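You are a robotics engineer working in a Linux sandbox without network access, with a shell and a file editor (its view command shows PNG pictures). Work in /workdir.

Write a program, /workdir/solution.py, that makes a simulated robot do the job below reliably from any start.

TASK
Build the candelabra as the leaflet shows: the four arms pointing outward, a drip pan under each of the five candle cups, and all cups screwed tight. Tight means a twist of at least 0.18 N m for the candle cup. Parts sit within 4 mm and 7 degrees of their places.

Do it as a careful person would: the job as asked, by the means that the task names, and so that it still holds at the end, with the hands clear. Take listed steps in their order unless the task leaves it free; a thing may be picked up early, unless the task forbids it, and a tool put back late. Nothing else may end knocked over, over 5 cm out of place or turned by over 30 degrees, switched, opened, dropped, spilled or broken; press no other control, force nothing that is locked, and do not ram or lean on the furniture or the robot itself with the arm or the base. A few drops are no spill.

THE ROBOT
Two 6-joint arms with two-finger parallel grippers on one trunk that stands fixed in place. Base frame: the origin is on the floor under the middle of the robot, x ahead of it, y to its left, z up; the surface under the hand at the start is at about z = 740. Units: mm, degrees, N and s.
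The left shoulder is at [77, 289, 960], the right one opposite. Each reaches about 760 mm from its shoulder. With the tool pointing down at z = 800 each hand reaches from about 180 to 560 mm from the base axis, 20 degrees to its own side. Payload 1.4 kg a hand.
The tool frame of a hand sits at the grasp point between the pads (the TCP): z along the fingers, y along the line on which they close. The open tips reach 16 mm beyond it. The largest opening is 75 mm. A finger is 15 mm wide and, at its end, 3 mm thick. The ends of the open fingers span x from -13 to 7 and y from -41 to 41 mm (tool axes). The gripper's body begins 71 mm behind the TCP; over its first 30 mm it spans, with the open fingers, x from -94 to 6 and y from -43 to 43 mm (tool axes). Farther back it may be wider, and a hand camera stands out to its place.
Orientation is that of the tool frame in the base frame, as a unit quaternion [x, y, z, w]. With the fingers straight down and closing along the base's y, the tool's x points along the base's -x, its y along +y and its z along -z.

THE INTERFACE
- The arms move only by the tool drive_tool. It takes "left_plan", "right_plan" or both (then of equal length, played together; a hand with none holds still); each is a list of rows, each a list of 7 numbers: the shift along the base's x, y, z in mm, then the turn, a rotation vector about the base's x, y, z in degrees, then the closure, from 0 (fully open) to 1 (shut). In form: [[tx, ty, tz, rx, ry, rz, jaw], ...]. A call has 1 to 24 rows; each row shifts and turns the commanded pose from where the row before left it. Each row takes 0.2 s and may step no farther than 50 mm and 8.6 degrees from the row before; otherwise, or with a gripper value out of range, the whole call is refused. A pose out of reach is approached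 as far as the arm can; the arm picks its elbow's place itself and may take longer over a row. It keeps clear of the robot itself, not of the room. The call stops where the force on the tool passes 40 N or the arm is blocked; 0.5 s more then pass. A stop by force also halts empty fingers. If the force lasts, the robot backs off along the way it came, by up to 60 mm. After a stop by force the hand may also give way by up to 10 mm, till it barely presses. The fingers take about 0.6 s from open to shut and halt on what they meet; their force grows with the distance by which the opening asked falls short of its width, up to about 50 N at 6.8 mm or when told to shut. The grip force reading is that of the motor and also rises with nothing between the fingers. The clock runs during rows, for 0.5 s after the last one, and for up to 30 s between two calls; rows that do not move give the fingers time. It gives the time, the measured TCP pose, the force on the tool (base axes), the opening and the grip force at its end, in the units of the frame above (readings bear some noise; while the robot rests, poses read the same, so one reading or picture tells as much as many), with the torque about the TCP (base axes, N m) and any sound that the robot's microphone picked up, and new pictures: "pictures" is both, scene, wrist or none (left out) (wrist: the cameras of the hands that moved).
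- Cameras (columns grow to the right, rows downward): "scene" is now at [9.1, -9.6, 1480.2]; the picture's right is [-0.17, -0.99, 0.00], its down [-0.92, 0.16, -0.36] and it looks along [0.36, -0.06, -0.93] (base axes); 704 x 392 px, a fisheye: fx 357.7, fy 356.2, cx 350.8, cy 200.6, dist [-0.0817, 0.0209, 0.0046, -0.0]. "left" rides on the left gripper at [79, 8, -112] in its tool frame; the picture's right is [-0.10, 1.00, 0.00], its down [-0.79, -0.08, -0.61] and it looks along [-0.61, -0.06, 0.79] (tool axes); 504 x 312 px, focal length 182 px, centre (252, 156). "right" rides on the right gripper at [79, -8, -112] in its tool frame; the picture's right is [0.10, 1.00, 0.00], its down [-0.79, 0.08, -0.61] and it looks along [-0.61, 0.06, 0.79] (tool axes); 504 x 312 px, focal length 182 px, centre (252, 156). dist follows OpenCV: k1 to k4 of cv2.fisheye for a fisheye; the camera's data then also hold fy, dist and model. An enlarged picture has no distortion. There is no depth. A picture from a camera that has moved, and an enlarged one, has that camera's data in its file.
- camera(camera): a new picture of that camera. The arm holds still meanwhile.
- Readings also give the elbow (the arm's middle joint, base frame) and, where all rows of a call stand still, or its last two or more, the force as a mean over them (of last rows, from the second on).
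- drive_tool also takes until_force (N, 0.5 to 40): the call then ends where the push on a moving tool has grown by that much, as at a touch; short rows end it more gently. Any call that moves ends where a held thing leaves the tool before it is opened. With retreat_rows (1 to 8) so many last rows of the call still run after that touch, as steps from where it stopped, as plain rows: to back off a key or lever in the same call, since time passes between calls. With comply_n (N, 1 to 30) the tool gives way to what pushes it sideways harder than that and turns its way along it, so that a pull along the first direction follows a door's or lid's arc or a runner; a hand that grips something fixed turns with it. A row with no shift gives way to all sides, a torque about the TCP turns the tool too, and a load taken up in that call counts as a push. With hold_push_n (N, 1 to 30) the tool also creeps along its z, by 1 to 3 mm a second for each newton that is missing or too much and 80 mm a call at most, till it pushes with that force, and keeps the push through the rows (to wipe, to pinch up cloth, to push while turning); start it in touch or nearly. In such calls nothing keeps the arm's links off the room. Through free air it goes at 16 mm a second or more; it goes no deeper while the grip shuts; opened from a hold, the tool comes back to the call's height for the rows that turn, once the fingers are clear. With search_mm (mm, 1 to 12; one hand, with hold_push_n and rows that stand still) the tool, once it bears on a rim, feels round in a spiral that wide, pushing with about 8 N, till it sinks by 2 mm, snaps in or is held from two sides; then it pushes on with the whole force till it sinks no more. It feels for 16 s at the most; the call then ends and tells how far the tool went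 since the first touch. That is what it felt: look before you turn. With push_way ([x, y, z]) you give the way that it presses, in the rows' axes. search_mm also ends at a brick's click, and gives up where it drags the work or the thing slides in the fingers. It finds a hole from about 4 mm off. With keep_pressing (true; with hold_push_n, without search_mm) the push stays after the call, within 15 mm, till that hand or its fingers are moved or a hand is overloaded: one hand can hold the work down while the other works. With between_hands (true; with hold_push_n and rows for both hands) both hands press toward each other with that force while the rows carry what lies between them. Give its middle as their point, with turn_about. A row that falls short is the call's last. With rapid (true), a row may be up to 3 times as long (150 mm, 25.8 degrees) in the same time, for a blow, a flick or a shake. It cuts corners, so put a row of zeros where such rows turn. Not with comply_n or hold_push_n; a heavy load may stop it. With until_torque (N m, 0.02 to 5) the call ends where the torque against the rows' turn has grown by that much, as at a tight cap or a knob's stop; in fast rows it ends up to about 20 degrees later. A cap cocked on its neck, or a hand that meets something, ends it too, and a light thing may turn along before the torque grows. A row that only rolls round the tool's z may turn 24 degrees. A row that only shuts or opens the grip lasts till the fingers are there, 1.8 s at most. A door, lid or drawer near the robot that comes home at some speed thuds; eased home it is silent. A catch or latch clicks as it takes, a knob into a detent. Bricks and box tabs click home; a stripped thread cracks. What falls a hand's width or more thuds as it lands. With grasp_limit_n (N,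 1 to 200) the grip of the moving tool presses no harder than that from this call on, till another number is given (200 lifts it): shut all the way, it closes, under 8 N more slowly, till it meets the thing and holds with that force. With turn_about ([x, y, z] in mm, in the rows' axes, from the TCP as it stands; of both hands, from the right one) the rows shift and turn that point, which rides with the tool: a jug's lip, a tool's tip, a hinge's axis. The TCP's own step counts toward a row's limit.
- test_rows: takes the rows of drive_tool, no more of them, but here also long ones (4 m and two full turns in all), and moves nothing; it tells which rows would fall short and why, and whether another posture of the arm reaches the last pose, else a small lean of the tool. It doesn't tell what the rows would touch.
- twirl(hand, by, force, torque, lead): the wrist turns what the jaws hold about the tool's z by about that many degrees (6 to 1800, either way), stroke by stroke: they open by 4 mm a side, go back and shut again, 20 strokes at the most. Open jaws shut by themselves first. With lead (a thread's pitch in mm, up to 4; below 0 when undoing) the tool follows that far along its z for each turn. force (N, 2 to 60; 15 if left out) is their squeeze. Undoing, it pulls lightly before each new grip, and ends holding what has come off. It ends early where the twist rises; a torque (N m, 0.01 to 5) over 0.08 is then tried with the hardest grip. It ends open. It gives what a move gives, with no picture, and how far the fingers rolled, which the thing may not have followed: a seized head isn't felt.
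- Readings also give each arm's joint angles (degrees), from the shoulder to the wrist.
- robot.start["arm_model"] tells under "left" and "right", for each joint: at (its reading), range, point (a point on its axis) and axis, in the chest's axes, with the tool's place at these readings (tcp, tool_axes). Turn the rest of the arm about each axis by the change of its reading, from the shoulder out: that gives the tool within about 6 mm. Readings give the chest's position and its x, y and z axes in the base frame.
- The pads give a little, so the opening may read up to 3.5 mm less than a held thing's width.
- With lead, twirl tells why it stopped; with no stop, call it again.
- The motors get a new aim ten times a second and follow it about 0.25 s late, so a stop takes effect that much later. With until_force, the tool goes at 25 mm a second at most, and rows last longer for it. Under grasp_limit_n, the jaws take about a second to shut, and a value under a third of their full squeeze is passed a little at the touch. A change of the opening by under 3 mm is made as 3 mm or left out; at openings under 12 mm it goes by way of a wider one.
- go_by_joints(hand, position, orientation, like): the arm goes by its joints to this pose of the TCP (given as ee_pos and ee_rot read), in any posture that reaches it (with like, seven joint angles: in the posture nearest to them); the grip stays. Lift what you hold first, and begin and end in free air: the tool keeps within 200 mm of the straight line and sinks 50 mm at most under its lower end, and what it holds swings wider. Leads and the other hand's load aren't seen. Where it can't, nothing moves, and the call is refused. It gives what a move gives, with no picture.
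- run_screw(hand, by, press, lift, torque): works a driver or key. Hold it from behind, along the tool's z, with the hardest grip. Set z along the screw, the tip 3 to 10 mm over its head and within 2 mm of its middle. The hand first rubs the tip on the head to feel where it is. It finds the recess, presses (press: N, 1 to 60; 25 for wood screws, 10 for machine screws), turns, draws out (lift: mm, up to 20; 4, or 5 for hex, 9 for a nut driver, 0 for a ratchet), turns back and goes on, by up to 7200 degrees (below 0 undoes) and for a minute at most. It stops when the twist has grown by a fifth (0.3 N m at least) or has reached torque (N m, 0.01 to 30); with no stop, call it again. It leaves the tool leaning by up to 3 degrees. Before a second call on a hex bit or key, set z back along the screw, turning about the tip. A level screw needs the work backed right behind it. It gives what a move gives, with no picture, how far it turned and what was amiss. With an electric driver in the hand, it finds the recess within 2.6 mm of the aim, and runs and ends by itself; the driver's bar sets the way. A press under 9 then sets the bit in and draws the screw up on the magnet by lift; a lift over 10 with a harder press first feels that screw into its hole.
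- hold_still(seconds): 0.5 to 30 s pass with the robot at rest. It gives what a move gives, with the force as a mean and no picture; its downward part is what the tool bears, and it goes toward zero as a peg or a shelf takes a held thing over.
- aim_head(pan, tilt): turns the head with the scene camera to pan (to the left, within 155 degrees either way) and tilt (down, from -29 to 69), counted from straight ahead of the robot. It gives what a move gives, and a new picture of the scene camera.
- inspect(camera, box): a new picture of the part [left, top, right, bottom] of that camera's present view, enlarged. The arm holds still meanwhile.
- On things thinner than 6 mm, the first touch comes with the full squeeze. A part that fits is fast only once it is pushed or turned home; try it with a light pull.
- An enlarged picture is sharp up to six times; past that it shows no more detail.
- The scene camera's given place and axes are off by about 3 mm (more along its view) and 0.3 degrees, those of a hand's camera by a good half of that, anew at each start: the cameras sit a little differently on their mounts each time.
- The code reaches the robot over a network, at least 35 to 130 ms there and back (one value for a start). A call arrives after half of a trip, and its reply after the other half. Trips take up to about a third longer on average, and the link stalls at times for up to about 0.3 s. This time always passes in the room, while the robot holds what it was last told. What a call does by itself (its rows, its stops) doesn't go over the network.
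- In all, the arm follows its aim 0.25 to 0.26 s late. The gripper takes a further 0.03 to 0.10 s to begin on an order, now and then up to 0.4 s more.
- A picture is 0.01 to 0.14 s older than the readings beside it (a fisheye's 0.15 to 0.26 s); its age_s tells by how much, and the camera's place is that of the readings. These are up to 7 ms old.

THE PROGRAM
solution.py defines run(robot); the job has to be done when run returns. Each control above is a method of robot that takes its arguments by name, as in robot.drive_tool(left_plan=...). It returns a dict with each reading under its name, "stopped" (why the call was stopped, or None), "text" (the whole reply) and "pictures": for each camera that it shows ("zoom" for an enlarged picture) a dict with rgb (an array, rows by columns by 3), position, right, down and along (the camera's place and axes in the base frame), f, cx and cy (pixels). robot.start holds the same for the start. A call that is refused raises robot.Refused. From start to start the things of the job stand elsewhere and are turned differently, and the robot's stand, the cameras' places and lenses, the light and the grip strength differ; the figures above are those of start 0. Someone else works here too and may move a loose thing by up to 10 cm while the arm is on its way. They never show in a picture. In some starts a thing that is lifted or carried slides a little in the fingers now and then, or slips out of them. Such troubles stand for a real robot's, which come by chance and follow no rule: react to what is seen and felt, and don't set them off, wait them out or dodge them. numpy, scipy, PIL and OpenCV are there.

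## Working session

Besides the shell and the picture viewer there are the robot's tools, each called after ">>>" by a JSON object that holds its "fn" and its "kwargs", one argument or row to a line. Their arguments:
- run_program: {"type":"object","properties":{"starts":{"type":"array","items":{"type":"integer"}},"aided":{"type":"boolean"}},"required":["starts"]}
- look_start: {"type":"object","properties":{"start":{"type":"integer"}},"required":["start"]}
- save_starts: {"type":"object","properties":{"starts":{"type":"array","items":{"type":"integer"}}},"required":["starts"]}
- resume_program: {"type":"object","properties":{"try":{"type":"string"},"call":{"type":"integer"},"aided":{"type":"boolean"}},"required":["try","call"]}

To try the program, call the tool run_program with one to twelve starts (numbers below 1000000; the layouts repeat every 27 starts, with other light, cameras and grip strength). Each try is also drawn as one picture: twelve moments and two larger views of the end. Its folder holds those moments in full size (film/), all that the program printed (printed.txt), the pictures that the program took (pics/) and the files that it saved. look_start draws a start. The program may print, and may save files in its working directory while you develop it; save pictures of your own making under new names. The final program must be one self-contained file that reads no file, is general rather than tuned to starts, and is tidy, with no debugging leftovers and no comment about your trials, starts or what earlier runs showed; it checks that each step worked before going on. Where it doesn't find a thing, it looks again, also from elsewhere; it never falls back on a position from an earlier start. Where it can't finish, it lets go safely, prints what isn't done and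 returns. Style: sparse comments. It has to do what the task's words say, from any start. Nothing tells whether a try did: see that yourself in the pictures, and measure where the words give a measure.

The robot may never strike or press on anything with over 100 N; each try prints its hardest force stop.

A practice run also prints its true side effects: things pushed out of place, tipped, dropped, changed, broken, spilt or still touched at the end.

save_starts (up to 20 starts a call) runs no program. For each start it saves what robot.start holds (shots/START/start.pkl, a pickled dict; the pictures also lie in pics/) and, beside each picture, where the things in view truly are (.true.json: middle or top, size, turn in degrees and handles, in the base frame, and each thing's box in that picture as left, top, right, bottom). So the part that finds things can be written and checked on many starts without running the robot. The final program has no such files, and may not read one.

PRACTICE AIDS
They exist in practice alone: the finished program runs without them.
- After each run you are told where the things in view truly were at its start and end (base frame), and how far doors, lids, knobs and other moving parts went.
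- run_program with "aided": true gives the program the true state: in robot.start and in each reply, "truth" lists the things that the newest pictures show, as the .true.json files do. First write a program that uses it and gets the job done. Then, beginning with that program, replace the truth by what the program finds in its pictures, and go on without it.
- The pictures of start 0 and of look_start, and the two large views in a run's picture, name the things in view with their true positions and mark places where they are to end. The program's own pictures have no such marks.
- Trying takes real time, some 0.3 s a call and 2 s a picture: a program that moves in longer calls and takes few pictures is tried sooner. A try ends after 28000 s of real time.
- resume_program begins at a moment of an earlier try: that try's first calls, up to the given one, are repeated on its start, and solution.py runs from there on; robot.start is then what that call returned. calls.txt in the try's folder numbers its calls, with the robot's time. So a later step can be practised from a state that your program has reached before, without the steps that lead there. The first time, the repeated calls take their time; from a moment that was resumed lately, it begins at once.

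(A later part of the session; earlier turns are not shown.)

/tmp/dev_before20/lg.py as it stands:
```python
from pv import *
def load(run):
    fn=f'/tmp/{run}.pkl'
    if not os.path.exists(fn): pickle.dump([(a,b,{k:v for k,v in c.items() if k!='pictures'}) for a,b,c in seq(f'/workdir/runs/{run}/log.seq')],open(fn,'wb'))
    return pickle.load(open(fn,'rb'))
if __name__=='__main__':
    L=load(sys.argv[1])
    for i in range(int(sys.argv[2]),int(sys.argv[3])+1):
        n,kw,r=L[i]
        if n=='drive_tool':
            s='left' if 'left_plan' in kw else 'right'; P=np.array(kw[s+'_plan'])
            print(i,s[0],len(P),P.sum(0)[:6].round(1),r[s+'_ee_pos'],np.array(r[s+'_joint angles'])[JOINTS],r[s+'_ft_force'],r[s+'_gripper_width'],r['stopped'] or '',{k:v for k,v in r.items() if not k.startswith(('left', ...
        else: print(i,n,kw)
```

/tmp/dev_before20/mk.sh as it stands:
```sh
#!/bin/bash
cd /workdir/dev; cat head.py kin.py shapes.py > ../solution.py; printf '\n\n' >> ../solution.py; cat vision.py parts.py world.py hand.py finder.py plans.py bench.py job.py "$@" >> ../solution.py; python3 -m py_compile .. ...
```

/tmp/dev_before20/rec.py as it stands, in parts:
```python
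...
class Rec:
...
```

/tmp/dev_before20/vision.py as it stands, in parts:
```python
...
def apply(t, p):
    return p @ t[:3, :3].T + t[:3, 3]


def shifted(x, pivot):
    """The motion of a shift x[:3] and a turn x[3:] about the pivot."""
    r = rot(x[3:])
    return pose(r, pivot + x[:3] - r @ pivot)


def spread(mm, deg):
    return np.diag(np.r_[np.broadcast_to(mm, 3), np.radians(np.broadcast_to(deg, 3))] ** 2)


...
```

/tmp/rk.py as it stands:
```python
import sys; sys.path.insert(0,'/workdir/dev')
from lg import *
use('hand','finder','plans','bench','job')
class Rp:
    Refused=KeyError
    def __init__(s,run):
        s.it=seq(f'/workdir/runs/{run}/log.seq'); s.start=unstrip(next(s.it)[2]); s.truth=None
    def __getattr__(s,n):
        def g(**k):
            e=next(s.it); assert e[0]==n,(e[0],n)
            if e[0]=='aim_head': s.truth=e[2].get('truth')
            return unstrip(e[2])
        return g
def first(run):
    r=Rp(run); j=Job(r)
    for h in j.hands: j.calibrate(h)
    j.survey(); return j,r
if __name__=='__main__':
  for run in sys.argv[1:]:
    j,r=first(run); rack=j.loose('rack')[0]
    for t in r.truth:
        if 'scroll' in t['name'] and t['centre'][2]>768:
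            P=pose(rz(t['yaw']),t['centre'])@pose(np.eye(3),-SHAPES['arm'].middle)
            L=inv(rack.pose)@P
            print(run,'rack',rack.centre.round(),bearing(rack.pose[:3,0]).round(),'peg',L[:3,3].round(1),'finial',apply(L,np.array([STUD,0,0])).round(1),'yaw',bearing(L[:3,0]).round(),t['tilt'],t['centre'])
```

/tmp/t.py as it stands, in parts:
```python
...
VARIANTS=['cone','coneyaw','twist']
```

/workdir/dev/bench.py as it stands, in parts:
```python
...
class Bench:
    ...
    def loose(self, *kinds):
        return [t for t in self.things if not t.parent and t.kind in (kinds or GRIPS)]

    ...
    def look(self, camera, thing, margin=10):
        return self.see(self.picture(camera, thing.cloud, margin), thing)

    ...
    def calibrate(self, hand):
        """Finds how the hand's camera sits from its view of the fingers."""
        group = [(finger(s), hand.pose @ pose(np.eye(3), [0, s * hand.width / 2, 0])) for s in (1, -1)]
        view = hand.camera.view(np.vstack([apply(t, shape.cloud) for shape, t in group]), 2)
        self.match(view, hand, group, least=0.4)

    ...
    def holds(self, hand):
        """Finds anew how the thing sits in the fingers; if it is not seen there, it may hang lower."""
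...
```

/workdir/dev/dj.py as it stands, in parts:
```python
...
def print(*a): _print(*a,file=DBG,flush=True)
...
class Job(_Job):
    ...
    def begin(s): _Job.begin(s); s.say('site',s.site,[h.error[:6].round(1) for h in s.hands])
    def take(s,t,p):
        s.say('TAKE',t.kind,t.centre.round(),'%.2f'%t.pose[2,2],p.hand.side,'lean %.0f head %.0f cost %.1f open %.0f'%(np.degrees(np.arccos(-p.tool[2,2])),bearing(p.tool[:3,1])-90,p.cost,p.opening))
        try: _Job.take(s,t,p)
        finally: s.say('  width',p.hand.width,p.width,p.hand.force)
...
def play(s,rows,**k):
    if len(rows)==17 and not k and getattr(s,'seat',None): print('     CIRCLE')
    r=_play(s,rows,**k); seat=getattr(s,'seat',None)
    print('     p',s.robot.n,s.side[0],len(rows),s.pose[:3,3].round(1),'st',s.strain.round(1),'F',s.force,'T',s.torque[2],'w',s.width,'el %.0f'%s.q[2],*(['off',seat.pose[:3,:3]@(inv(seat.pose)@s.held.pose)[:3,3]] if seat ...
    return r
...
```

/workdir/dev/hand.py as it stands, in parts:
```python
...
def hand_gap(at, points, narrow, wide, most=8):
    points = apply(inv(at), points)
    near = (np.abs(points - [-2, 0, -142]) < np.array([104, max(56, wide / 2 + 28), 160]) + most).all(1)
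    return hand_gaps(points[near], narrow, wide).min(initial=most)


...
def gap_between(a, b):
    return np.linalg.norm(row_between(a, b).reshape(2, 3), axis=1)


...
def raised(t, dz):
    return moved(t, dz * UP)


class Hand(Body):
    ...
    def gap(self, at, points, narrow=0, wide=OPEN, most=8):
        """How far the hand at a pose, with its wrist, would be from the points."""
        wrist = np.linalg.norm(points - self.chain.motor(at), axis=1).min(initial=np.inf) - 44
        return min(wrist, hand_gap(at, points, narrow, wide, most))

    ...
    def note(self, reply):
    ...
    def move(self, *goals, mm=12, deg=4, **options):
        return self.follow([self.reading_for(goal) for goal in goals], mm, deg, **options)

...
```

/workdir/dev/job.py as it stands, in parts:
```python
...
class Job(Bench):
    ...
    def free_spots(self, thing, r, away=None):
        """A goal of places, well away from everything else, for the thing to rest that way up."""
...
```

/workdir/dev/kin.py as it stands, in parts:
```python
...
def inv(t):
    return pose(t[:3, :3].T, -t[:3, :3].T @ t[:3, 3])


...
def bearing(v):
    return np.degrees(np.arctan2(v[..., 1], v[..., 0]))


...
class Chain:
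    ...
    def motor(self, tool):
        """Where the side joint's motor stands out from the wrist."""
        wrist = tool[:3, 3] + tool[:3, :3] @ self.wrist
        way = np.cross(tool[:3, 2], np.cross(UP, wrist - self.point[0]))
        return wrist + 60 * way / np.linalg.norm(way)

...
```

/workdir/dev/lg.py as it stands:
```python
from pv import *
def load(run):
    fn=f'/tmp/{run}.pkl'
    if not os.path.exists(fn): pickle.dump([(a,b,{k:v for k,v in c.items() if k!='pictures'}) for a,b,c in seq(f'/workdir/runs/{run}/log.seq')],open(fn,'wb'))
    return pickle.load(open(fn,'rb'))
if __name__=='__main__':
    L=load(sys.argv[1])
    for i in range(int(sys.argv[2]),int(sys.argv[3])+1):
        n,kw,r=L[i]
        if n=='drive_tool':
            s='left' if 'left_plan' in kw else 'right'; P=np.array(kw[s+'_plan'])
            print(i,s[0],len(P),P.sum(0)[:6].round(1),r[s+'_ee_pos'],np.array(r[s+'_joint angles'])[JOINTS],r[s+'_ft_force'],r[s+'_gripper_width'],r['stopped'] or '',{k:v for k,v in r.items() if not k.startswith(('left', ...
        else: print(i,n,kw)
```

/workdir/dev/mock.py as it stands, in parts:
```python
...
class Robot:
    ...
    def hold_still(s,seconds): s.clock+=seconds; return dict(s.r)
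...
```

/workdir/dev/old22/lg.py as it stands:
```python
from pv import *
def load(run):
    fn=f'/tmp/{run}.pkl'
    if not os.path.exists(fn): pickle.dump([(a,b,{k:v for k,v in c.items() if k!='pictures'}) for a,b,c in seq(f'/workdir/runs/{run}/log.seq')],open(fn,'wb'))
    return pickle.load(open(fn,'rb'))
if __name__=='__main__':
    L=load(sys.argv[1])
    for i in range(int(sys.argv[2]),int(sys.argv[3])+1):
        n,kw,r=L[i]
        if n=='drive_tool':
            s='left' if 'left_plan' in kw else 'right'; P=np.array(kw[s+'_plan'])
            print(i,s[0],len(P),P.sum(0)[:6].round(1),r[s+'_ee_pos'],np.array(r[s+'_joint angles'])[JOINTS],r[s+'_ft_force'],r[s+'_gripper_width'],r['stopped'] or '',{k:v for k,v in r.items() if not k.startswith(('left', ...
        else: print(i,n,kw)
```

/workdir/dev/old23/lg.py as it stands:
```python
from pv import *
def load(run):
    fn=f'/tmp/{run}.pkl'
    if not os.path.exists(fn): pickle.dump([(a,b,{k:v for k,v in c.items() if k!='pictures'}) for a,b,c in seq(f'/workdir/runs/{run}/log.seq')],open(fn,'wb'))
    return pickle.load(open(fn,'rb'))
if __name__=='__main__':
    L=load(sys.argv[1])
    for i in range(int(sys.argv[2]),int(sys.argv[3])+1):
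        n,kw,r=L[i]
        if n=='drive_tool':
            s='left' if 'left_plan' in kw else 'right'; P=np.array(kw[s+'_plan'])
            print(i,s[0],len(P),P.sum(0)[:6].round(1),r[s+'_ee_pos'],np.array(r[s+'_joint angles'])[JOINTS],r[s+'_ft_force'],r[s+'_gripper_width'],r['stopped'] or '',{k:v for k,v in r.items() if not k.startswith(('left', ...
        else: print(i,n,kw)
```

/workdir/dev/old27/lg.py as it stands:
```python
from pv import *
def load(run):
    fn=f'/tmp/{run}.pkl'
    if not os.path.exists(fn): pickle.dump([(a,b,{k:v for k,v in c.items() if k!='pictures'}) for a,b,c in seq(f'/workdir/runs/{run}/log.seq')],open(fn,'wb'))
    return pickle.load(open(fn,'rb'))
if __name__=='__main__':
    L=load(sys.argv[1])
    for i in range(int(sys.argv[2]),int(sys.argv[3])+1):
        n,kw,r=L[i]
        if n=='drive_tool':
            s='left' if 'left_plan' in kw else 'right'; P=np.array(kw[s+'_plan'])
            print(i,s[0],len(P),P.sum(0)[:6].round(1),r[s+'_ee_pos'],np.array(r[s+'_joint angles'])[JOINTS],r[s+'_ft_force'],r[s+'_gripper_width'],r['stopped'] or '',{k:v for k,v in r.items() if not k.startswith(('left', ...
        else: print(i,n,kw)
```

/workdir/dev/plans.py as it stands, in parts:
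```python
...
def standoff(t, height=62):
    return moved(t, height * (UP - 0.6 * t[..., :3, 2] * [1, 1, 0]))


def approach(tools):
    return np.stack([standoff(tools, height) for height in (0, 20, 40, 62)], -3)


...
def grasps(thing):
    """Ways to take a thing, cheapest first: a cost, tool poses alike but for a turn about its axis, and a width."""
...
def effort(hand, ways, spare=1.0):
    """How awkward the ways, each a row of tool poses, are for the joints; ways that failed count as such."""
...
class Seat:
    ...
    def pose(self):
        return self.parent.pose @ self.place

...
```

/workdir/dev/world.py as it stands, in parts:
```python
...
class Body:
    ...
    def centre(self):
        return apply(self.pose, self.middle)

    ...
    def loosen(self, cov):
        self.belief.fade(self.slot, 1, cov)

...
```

```bash
cd /workdir/dev; cat > /tmp/b3.py <<'E'
exec(open('/tmp/rk.py').read().split("if __name__")[0])
import pickle
j=pickle.load(open('/tmp/j96.pkl','rb'))
b=j.loose('bead')[0]; h=j.hands[0]
for cost,tools,w in grasps(b):
    W=approach(tools); e=effort(h,W)
    for i in np.argsort(e)[:4]:
        if np.isinf(e[i]): continue
        at=W[i][0]
        print('cost %.1f lean %.0f head %.0f'%(cost,np.degrees(np.arccos(-tools[0][2,2])),bearing(at[:3,1])-90),e[i].round(1),'motor',h.chain.motor(at).round(),[(t.kind,t.centre.round(),round(float(h.gap(at,t.cloud,w+10,w+10)),1),round(float(hand_gap(at,t.cloud,w+10,w+10)),1)) for t in j.things if h.gap(at,t.cloud,w+10,w+10)<4], h.gap(at,j.fixtures,w+10,w+10))
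E
time python3 /tmp/b3.py
```

```text
cost 2.2 lean 45 head -0 8.4 motor [682. 271. 950.] [('hub', array([592., 241., 753.]), -7.4, -7.4)] -1.662414051543797
cost 2.2 lean 45 head -10 10.2 motor [684. 288. 950.] [] -1.7545327674192441
cost 2.2 lean 45 head 10 13.4 motor [684. 253. 949.] [('hub', array([592., 241., 753.]), -7.8, -7.8)] -2.1715271169128556
cost 3.0 lean 50 head -0 1.1 motor [665. 271. 945.] [('hub', array([592., 241., 753.]), -15.4, -15.4)] -0.008637186206943648
cost 3.0 lean 50 head -10 1.3 motor [667. 291. 944.] [] 3.518686630099535
cost 3.0 lean 50 head 10 2.0 motor [667. 251. 944.] [('hub', array([592., 241., 753.]), -16.8, -16.8)] -1.4851670390991611
cost 3.0 lean 50 head -20 2.7 motor [673. 310. 943.] [] 8.0
cost 3.8 lean 55 head -10 0.0 motor [650. 293. 938.] [] 8.0
cost 3.8 lean 55 head -0 0.2 motor [648. 271. 938.] [('hub', array([592., 241., 753.]), -17.9, -17.9)] 3.9477803863124312
cost 3.8 lean 55 head -20 0.2 motor [657. 315. 937.] [] 8.0
cost 3.8 lean 55 head 10 0.3 motor [651. 249. 937.] [('hub', array([592., 241., 753.]), -19.0, -19.0)] 0.4813812401258306
cost 5.2 lean 45 head -0 8.0 motor [682. 271. 951.] [('hub', array([592., 241., 753.]), -6.9, -6.9)] -1.5203013020093272
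cost 5.2 lean 45 head -10 9.7 motor [683. 288. 950.] [] -1.5769890290170572
cost 5.2 lean 45 head 10 12.9 motor [684. 253. 950.] [('hub', array([592., 241., 753.]), -7.4, -7.4)] -2.0294143673783775
cost 6.0 lean 50 head -0 1.1 motor [664. 271. 945.] [('hub', array([592., 241., 753.]), -15.2, -15.2)] 0.14029192639853982
cost 6.0 lean 50 head -10 1.2 motor [666. 291. 945.] [] 3.93902439464457
cost 6.0 lean 50 head 10 1.9 motor [667. 251. 945.] [('hub', array([592., 241., 753.]), -16.5, -16.5)] -1.3362379264936566
cost 6.0 lean 50 head -20 2.6 motor [673. 310. 944.] [] 8.0
cost 6.8 lean 55 head -10 0.0 motor [650. 293. 938.] [] 8.0
cost 6.8 lean 55 head -0 0.2 motor [648. 271. 938.] [('hub', array([592., 241., 753.]), -17.9, -17.9)] 4.246008990752436
cost 6.8 lean 55 head -20 0.2 motor [657. 315. 937.] [] 8.0
cost 6.8 lean 55 head 10 0.3 motor [650. 249. 938.] [('hub', array([592., 241., 753.]), -19.2, -19.2)] 0.7179275766129769
real	0m0.559s
user	0m0.685s
sys	0m0.059s
```

View /workdir/runs/028_start96/film.png

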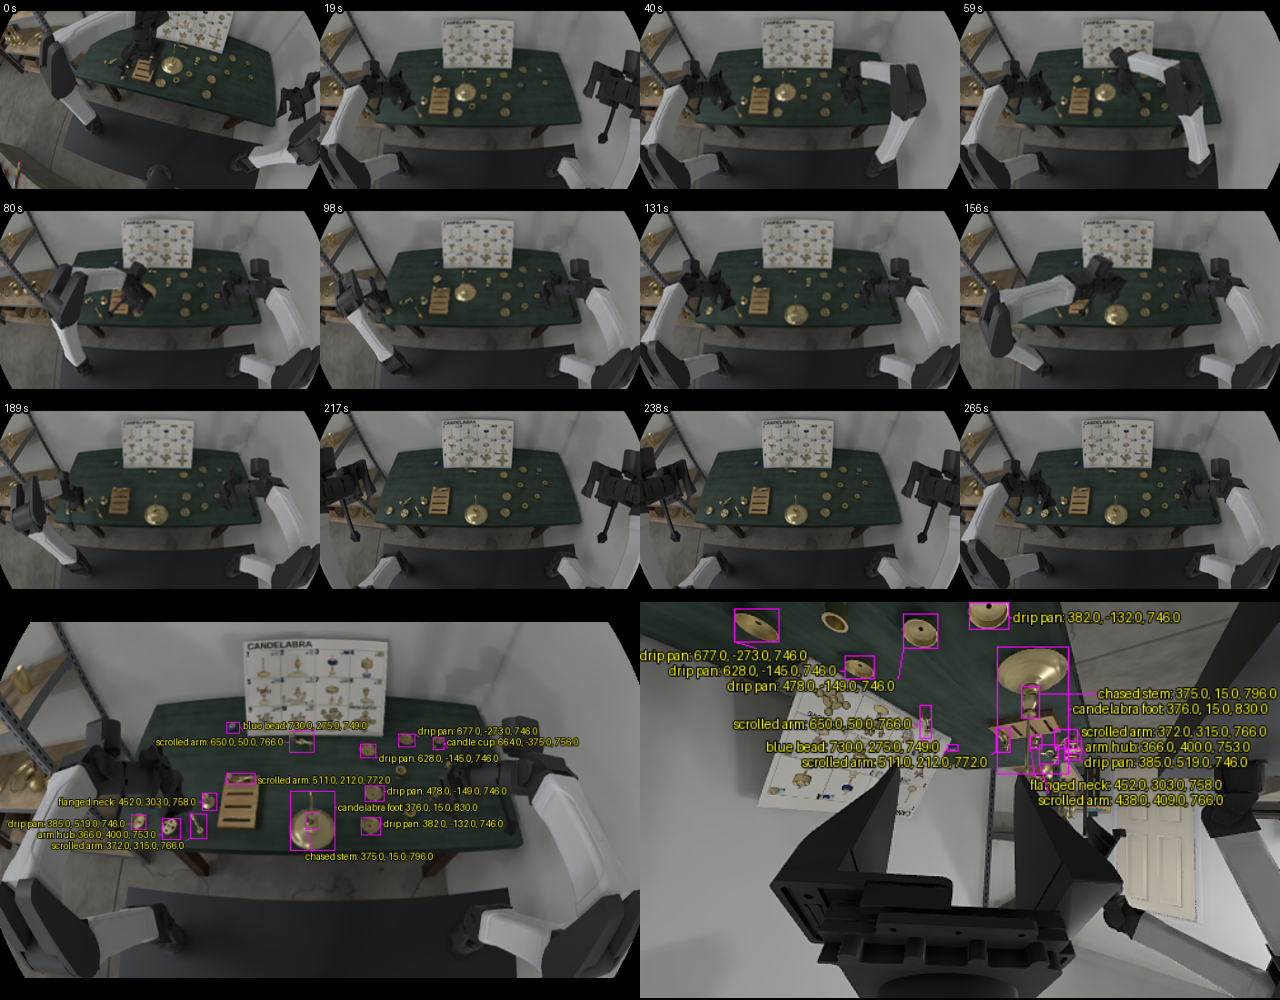

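```bash
cd /workdir/dev; cat finder.py; cat > /tmp/b4.py <<'E'
exec(open('/tmp/rk.py').read().split("if __name__")[0])
import pickle
j=pickle.load(open('/tmp/j96.pkl','rb'))
L=j.leaflet; print(L.shape,L.min(0),L.max(0))
b=j.loose('bead')[0]; h=j.hands[0]
near=L[np.argsort(np.linalg.norm(L-[682,271,950],axis=1))[:5]]; print(near)
print(L[L[:,1]>L[:,1].max()-25].round())
E
python3 /tmp/b4.py
```

```text
COUNTS = {"foot": 1, "stem": 1, "bead": 1, "hub": 1, "arm": 4, "neck": 1, "pan": 5, "cup": 5, "rack": 1}
LEAFLET_HEIGHT, LEAFLET_LEAN = 300.0, 15.0
ON_TABLE = spread([4, 4, 0.2], [0.1, 0.1, 6])
LYING = spread([4, 4, 1.5], [5, 5, 8])
PROPPED = spread([4, 4, 4], [9, 9, 8])


def resting(kind, down):
    """The pose in which a part rests on the table with that side down."""
    shape = SHAPES[kind]
    planes = ConvexHull(shape.p - shape.middle).equations
    face = planes[np.argmax(planes[:, :3] @ down / -planes[:, 3])]
    r = Rot.align_vectors([-UP], [face[:3]])[0].as_matrix()
    return pose(r, -r @ shape.middle - face[3] * UP)


def postures():
    """The ways in which parts may be found: kind, pose about the middle, doubt, and turns to try."""
    centred = {kind: pose(np.eye(3), shape.middle * [-1, -1, 0]) for kind, shape in SHAPES.items()}
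    usual = [(kind, centred[kind], ON_TABLE, {"arm": range(0, 360, 10), "rack": range(0, 180, 6)}.get(kind, [0])) for kind in SHAPES]
    usual += [("hub", pose(rz(turn), [0, 0, 0]), spread([4, 4, 0.2], [0.1, 0.1, 12]), [0]) for turn in (22, 45, 67)]
    odd = [("arm", resting("arm", [0, side, 0]), LYING, range(0, 360, 10)) for side in (1, -1)]
    odd += [(kind, resting(kind, [0, 1, 0]), LYING, range(0, 360, 15)) for kind in ("cup", "stem", "neck", "hub")]
    odd += [(kind, resting(kind, UP), ON_TABLE, [0]) for kind in ("cup", "pan")]
    propped = [("arm", pose(ry(pitch), 33 * UP) @ pose(np.eye(3), -SHAPES["arm"].middle), PROPPED, range(0, 360, 10))
               for pitch in (-10, 0, 10)]
    return usual, odd, propped


USUAL, ODD, ON_RACK = postures()
Sighting = namedtuple("Sighting", "kind pose doubt rank")


class Finder:
    """Finds the table and what is on it in one large picture, by colour and outline."""

    def __init__(self, view):
        self.view = view
        self.k = min(1.0, 0.8 / view.scale(view.ground(view.size / 2, TABLE)))
        small = cv2.resize(view.rgb, None, fx=self.k, fy=self.k, interpolation=cv2.INTER_AREA)
        r, g, b = np.moveaxis(cv2.GaussianBlur(small.astype(np.float32), (0, 0), 0.6), 2, 0)
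        self.light = r + g + b + 20
        self.warmth, self.green = (r - b) / self.light, (g - r) / self.light
        cloth = self.green > 0.5 * np.percentile(self.green, 92)
        self.cloth = [np.median(a[cloth]) for a in (self.light, self.warmth, self.green)]
        self.weights = None

    def pixels(self, p):
        return (self.view.project(p) + 0.5) * self.k - 0.5

    def ground(self, u, z=TABLE):
        return self.view.ground((np.array(u, float) + 0.5) / self.k - 0.5, z)

    def area(self, points):
        mask = np.zeros(self.light.shape, np.uint8)
        return cv2.fillConvexPoly(mask, cv2.convexHull(self.pixels(points).clip(-2e4, 2e4).round().astype(np.int32)), 1) > 0

    def outline(self, mask, size):
        """The convex outline of the mask's largest patch."""
        mask = cv2.morphologyEx(mask.astype(np.uint8), cv2.MORPH_OPEN, np.ones((size, size), np.uint8))
        patches = cv2.findContours(mask, cv2.RETR_EXTERNAL, cv2.CHAIN_APPROX_SIMPLE)[0]
        return cv2.approxPolyDP(cv2.convexHull(max(patches, key=cv2.contourArea)), 3, True)[:, 0] if patches else None

    def furniture(self):
        """The table's outline and points on the leaflet."""
        table = self.ground(self.outline(cv2.blur(self.green, (5, 5)) > 0.45 * self.cloth[2], 7))
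        paper = (self.light > 1.7 * self.cloth[0]) & (self.warmth < self.cloth[1] + 0.095) & self.area(table)
        corners = self.outline(ndimage.binary_closing(ndimage.binary_opening(paper, np.ones((5, 5))), np.ones((3, 61))), 9)
        if corners is None:
            return table, np.zeros((0, 3))
        corners = self.ground(corners)
        a, b = max(zip(corners, np.roll(corners, 1, 0)), key=lambda e: abs(e[0][1] - e[1][1]) - 2 * max(e[0][0], e[1][0]))
        back = np.cross(b - a, UP) / np.linalg.norm(b - a) * np.sign(b[1] - a[1])
        rise = LEAFLET_HEIGHT * (np.cos(np.radians(LEAFLET_LEAN)) * UP + np.sin(np.radians(LEAFLET_LEAN)) * back)
        return table, np.array([a + s * (b - a) + t * rise for s in np.linspace(0, 1, 36) for t in np.linspace(0, 1, 25)])

    def stencil(self, shape, t):
        """The shape's silhouette and the corner of its box."""
        meshes = [self.pixels(apply(t, m[:, ::max(1, m.shape[1] // 12)])) for m in shape.meshes]
        every = np.vstack([m.reshape(-1, 2) for m in meshes])
        corner = np.floor(every.min(0)).astype(int)
        mask = np.zeros((np.ceil(every.max(0)).astype(int) + 1 - corner)[::-1], np.float32)
        for mesh in meshes:
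            mesh = np.round(mesh - corner).astype(np.int32)
            for i in range(len(mesh) - 1):
                cv2.fillConvexPoly(mask, cv2.convexHull(mesh[i:i + 2].reshape(-1, 2)), 1)
        return mask, corner

    def covered(self, shape, t):
        mask, corner = self.stencil(shape, t)
        return cv2.warpAffine(mask, np.c_[np.eye(2), corner].astype(float), self.light.shape[::-1]) > 0

    def prepare(self, table, leaflet):
        """Weighs each pixel: 1 for a part, -1 for bare table and 0 where it cannot tell."""
        tint = np.abs(self.warmth - self.cloth[1])
        part = (tint > 0.075) | (self.light > 2.4 * self.cloth[0])
        self.weights = np.where(part, 1, np.where(tint < 0.05, -1, 0)).astype(np.float32)
        self.weights[~self.area(table) | (self.light < 22)] = 0
        if len(leaflet):
            self.weights[cv2.dilate(self.area(leaflet).astype(np.uint8), np.ones((7, 7), np.uint8)) > 0] = 0

    def gone(self, shape, t):
        mask = self.covered(shape, t)
        return (self.weights[mask] < 0).sum() > 0.3 * mask.sum()

    def explain(self, kind, t):
        mask = self.covered(SHAPES[kind], t)
        if not mask.any():
            return
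        self.weights[(cv2.dilate(mask.astype(np.uint8), np.ones((5, 5), np.uint8)) > 0) & (self.weights > 0)] = 0
        if kind == "rack":
            lit = ndimage.binary_erosion(mask & (self.light > 0.55 * np.median(self.light[mask])))
            green, warmth = (a[lit] - np.median(a[lit]) for a in (self.green, self.warmth))
            unlike = np.hypot(green / 0.015, warmth / 0.04)
            self.weights[lit] = np.where(unlike > 1, 1, np.where(unlike < 0.6, -0.5, 0))

    def guesses(self, box, ways):
        """For each posture its best silhouette matches near the box: score, kind, pose and doubt."""
        middle = box[:2] + box[2:] / 2
        found = []
        for kind, rest, doubt, turns in ways:
            shape, scores = SHAPES[kind], []
            height = TABLE + apply(rest, shape.middle)[2]
            place = self.ground(middle, height)
            for turn in turns:
                t = pose(rz(turn), [*place[:2], TABLE]) @ rest
                mask, corner = self.stencil(shape, t)
                size = np.array(mask.shape[::-1])
                low = np.minimum(box[:2], box[:2] + box[2:] - size) - size // 5
                span = np.maximum(box[2:], 2 * size - box[2:]) + 2 * (size // 5)
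                window = cv2.warpAffine(self.weights, np.c_[np.eye(2), -low].astype(float), tuple(map(int, span)))
                _, score, _, at = cv2.minMaxLoc(cv2.matchTemplate(window, mask, cv2.TM_CCORR))
                t[:3, 3] += self.ground(middle + low + at - corner, height) - place
                scores.append((score - 0.15 * mask.sum(), kind, t, doubt))
            peaks = [s for i, s in enumerate(scores) if s[0] >= max(scores[i - 1][0], scores[(i + 1) % len(scores)][0])]
            found += sorted(peaks, key=lambda s: -s[0])[:2]
        return found

    def identify(self, guesses, others):
        best, top = None, max((g[0] for g in guesses), default=0)
        for score, kind, t, doubt in sorted(guesses, key=lambda g: -g[0])[:8]:
            if score > max(0.6 * top, 40):
                shape = SHAPES[kind]
                fit = locate([self.view], [(shape, t)], apply(t, shape.middle), doubt, others, 2)
                rank = fit.quality + 0.3 * (score / top - 1)
                if not best or rank > best.rank:
                    best = Sighting(kind, fit.move @ t, doubt, rank)
        return best

    def search(self, known):
        """Sightings of whatever the known things, as pairs of kind and pose, leave unexplained."""
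        found, known = [], list(known)
        for kind, t in sorted(known, key=lambda k: k[0] != "rack"):
            self.explain(kind, t)
        for _ in range(40):
            solid = cv2.morphologyEx((self.weights > 0).astype(np.uint8), cv2.MORPH_OPEN, np.ones((2, 2), np.uint8))
            count, labels, stats, _ = cv2.connectedComponentsWithStats(cv2.dilate(solid, np.ones((5, 5), np.uint8)))
            patch = 1 + np.argmax(np.r_[stats[1:, 4], 0])
            if patch == count or stats[patch, 4] < 280:
                break
            box = stats[patch, :4]
            place = self.ground(box[:2] + box[2:] / 2)
            size = stats[patch, 4] / (self.k * self.view.scale(place)) ** 2
            others = [(SHAPES[kind], t) for kind, t in known if np.linalg.norm(t[:2, 3] - place[:2]) < 200]
            by_rack = any(shape is SHAPES["rack"] and np.linalg.norm(t[:2, 3] - place[:2]) < 125 for shape, t in others)
            guesses = self.guesses(box, [w for w in USUAL if size > {"rack": 6000, "foot": 2500}.get(w[0], 0)])
            best = self.identify(guesses, others)
            if not best or best.rank < 0.75:
                more = self.identify(self.guesses(box, ODD + ON_RACK * by_rack), others)
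                if more and (not best or more.rank > best.rank + 0.03):
                    best = more
            before = (self.weights > 0).sum()
            if best and best.rank > 0.5:
                found.append(best)
                known.append(best[:2])
                self.explain(*best[:2])
            if before - (self.weights > 0).sum() < 30:
                self.weights[labels == patch] = 0
        return found
(900, 3) [ 701.37 -202.01  740.  ] [ 783.35  224.34 1029.78]
[[757.47 223.81 933.19]
 [754.24 223.84 921.11]
 [760.71 223.78 945.26]
 [751.   223.88 909.04]
 [763.94 223.74 957.33]]
[[ 706.  224.  740.]
 [ 709.  224.  752.]
 [ 712.  224.  764.]
 [ 715.  224.  776.]
 [ 719.  224.  788.]
 [ 722.  224.  800.]
 [ 725.  224.  812.]
 [ 728.  224.  825.]
 [ 732.  224.  837.]
 [ 735.  224.  849.]
 [ 738.  224.  861.]
 [ 741.  224.  873.]
 [ 745.  224.  885.]
 [ 748.  224.  897.]
 [ 751.  224.  909.]
 [ 754.  224.  921.]
 [ 757.  224.  933.]
 [ 761.  224.  945.]
 [ 764.  224.  957.]
 [ 767.  224.  969.]
 [ 770.  224.  981.]
 [ 774.  224.  994.]
 [ 777.  224. 1006.]
 [ 780.  224. 1018.]
 [ 783.  224. 1030.]
 [ 706.  212.  740.]
 [ 709.  212.  752.]
 [ 712.  212.  764.]
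 [ 715.  212.  776.]
 [ 719.  212.  788.]
 [ 722.  212.  800.]
 [ 725.  212.  812.]
 [ 728.  212.  825.]
 [ 731.  212.  837.]
 [ 735.  212.  849.]
 [ 738.  212.  861.]
 [ 741.  212.  873.]
 [ 744.  212.  885.]
 [ 748.  212.  897.]
 [ 751.  212.  909.]
 [ 754.  212.  921.]
 [ 757.  212.  933.]
 [ 761.  212.  945.]
 [ 764.  212.  957.]
 [ 767.  212.  969.]
 [ 770.  212.  981.]
 [ 774.  211.  994.]
 [ 777.  211. 1006.]
 [ 780.  211. 1018.]
 [ 783.  211. 1030.]
 [ 705.  200.  740.]
 [ 709.  200.  752.]
 [ 712.  200.  764.]
 [ 715.  200.  776.]
 [ 718.  200.  788.]
 [ 722.  200.  800.]
 [ 725.  200.  812.]
 [ 728.  200.  825.]
 [ 731.  200.  837.]
 [ 735.  200.  849.]
 [ 738.  200.  861.]
 [ 741.  200.  873.]
 [ 744.  200.  885.]
 [ 748.  200.  897.]
 [ 751.  200.  909.]
 [ 754.  200.  921.]
 [ 757.  199.  933.]
 [ 760.  199.  945.]
 [ 764.  199.  957.]
 [ 767.  199.  969.]
 [ 770.  199.  981.]]
```

```bash
cd /workdir/dev; ls ../runs | grep -E 'start(12|39|66|93|120|147|174|201)$'; python3 /tmp/rk.py 028_start93 028_start120 028_start96; cat t_rack.py; ls ../runs/028_start93/pics | head; grep -n 'RACKED\|stuck' ../runs/028_start93/dbg.txt | cut -c1-100
```

```text
004_start12
015_start12
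021_start12
023_start39
027_start66
028_start120
028_start93
029_start12
029_start120
029_start147
029_start174
029_start201
029_start39
029_start66
029_start93
030_start12
030_start120
030_start147
030_start39
030_start66
030_start93
028_start93 rack [389. 415. 749.] 96.0 peg [24.2 21.2  7.1] finial [28.2 83.4  6.9] yaw 86.0 0 [332.0, 436.0, 773.0]
028_start120 rack [388. 412. 749.] 96.0 peg [27.2 19.5  7.3] finial [31.2 81.7  7. ] yaw 86.0 0 [332.0, 436.0, 773.0]
028_start96 rack [451. 210. 749.] 90.0 peg [-31.1 -60.    5.1] finial [ 31.2 -59.8   5. ] yaw 0.0 0 [511.0, 212.0, 772.0]
import os
def run(robot):
    robot=Rec(robot); j=Job(robot)
    for h in j.hands: j.calibrate(h)
    j.begin()
    thing=max(j.loose('arm'),key=lambda t:t.centre[2]); rack=j.loose('rack')[0]; r0=rack.pose
    plan=j.plan(thing,[j.free_spots(thing,thing.pose[:3,:3])])[0]
    j.take(thing,plan); hand=plan.hand; tool=hand.pose; V=int.from_bytes(os.urandom(2),'big')%len(VARIANTS); V=VARIANTS[V]
    peg=apply(thing.pose,np.array([0,0,5.])); R=thing.pose[:3,:3]
    yaw=wrapped(4*(bearing(rack.pose[:3,0])-bearing(R[:,0])))/4
    def at(h,a,b,c): return raised(shifted(np.r_[0,0,0,R@np.radians([a,b,c])],peg)@tool,h)
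    ph=np.linspace(0,8*np.pi,33)
    if V=='cone': way=[at(4+.6*p,5*np.cos(p),5*np.sin(p),0) for p in ph]
    if V=='coneyaw': way=[at(0,0,0,yaw)]+[at(4+.6*p,5*np.cos(p),5*np.sin(p),yaw) for p in ph]
    if V=='yaw': way=[at(0,0,0,yaw),at(20,0,0,yaw)]
    if V=='twist': way=[at(2+.7*p,0,0,yaw+6*np.sin(p)) for p in ph]
    hand.move(*way,mm=5,deg=8)
    hand.move(raised(tool,24),standoff(tool),mm=5)
    rack.loosen(spread([3,3,0],[0,0,3]))
    ok=j.look(hand.camera,rack)
    _print(V,'yaw %.1f'%yaw,'rack stayed',ok,gap_between(r0,rack.pose).round(1),'w',hand.width,'held',j.holds(hand),(inv(thing.pose)@hand.pose)[:3,3].round(),'%.3f'%thing.pose[2,2])
000_left.json
000_left.png
000_right.json
000_right.png
000_scene.json
000_scene.png
001_zoom.json
001_zoom.png
002_zoom.json
002_zoom.png
619:416 t540 RACKED arm
643:436 t569 TROUBLE the arm stuck in the rack ['advance', 'pick', 'pick']
664:447 t577 RACKED arm
689:466 t608 TROUBLE the arm stuck in the rack ['advance', 'pick', 'pick']
710:477 t616 RACKED arm
735:496 t646 TROUBLE the arm stuck in the rack ['advance', 'pick', 'pick']
756:507 t654 RACKED arm
781:526 t685 TROUBLE the arm stuck in the rack ['advance', 'pick', 'pick']
802:537 t693 RACKED arm
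827:556 t723 TROUBLE the arm stuck in the rack ['advance', 'pick', 'pick']
848:567 t731 RACKED arm
```

```bash
cd /workdir/dev; cat > t_rack.py <<'E'
import os
def run(robot):
    robot=Rec(robot); j=Job(robot)
    for h in j.hands: j.calibrate(h)
    j.begin()
    thing=max(j.loose('arm'),key=lambda t:t.centre[2]); rack=j.loose('rack')[0]; r0=rack.pose
    plan=j.plan(thing,[j.free_spots(thing,thing.pose[:3,:3])])[0]
    j.take(thing,plan); hand=plan.hand; tool=hand.pose; V=int.from_bytes(os.urandom(2),'big')%len(VARIANTS); V=VARIANTS[V]
    R=thing.pose[:3,:3]; T0=thing.pose
    def at(h,b,p): return raised(shifted(np.r_[0,0,0,R@np.radians([0,b,0])],apply(T0,np.array(p,float)))@tool,h)
    F=(39,0,10); P=(0,0,2)
    def go(*w,**k):
        r=hand.move(*w,**k); print('  step',r,(inv(T0)@hand.pose@inv(tool)@T0)[:3,3].round(1),gap_between(tool,hand.pose).round(1),hand.force); return r
    if V=='lever':
        go(at(-4,0,F),mm=3); go(*[at(-4,b,F) for b in (4,8,12,16)],mm=3,deg=2); go(at(24,16,F),mm=5)
    if V=='lever8':
        go(at(-8,0,F),mm=3); go(*[at(-8,b,F) for b in (4,8,12,16,20)],mm=3,deg=2); go(at(24,20,F),mm=5)
    if V=='back':
        go(at(-5,0,P),mm=3); go(*[at(-5,-b,P) for b in (4,8,12,16)],mm=3,deg=2); go(at(4,-10,P),at(14,-4,P),at(24,0,P),mm=3)
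    if V=='shake':
        go(at(14,0,F),mm=5); hand.play([[0,0,d,0,0,0] for d in [22,-22]*12],rapid=True)
    if V=='hang':
        go(at(14,0,F),mm=5); hand.note(robot.hold_still(seconds=30)); go(at(24,0,F),mm=5); hand.note(robot.hold_still(seconds=30))
    hand.move(raised(tool,30),standoff(tool),mm=5)
    rack.loosen(spread([3,3,0],[0,0,3]))
    ok=j.look(hand.camera,rack)
    _print(V,'grip',(inv(T0)@tool)[:3,3].round(),'rack stayed',ok,gap_between(r0,rack.pose).round(1),'w',hand.width,'held',j.holds(hand),(inv(thing.pose)@hand.pose)[:3,3].round(),'%.3f'%thing.pose[2,2])
E
(cat t_rack.py; echo "VARIANTS=['lever','lever8','back','shake','hang']") > /tmp/t.py; ./mk.sh rec.py dj.py /tmp/t.py
```

```text
(no output)
```

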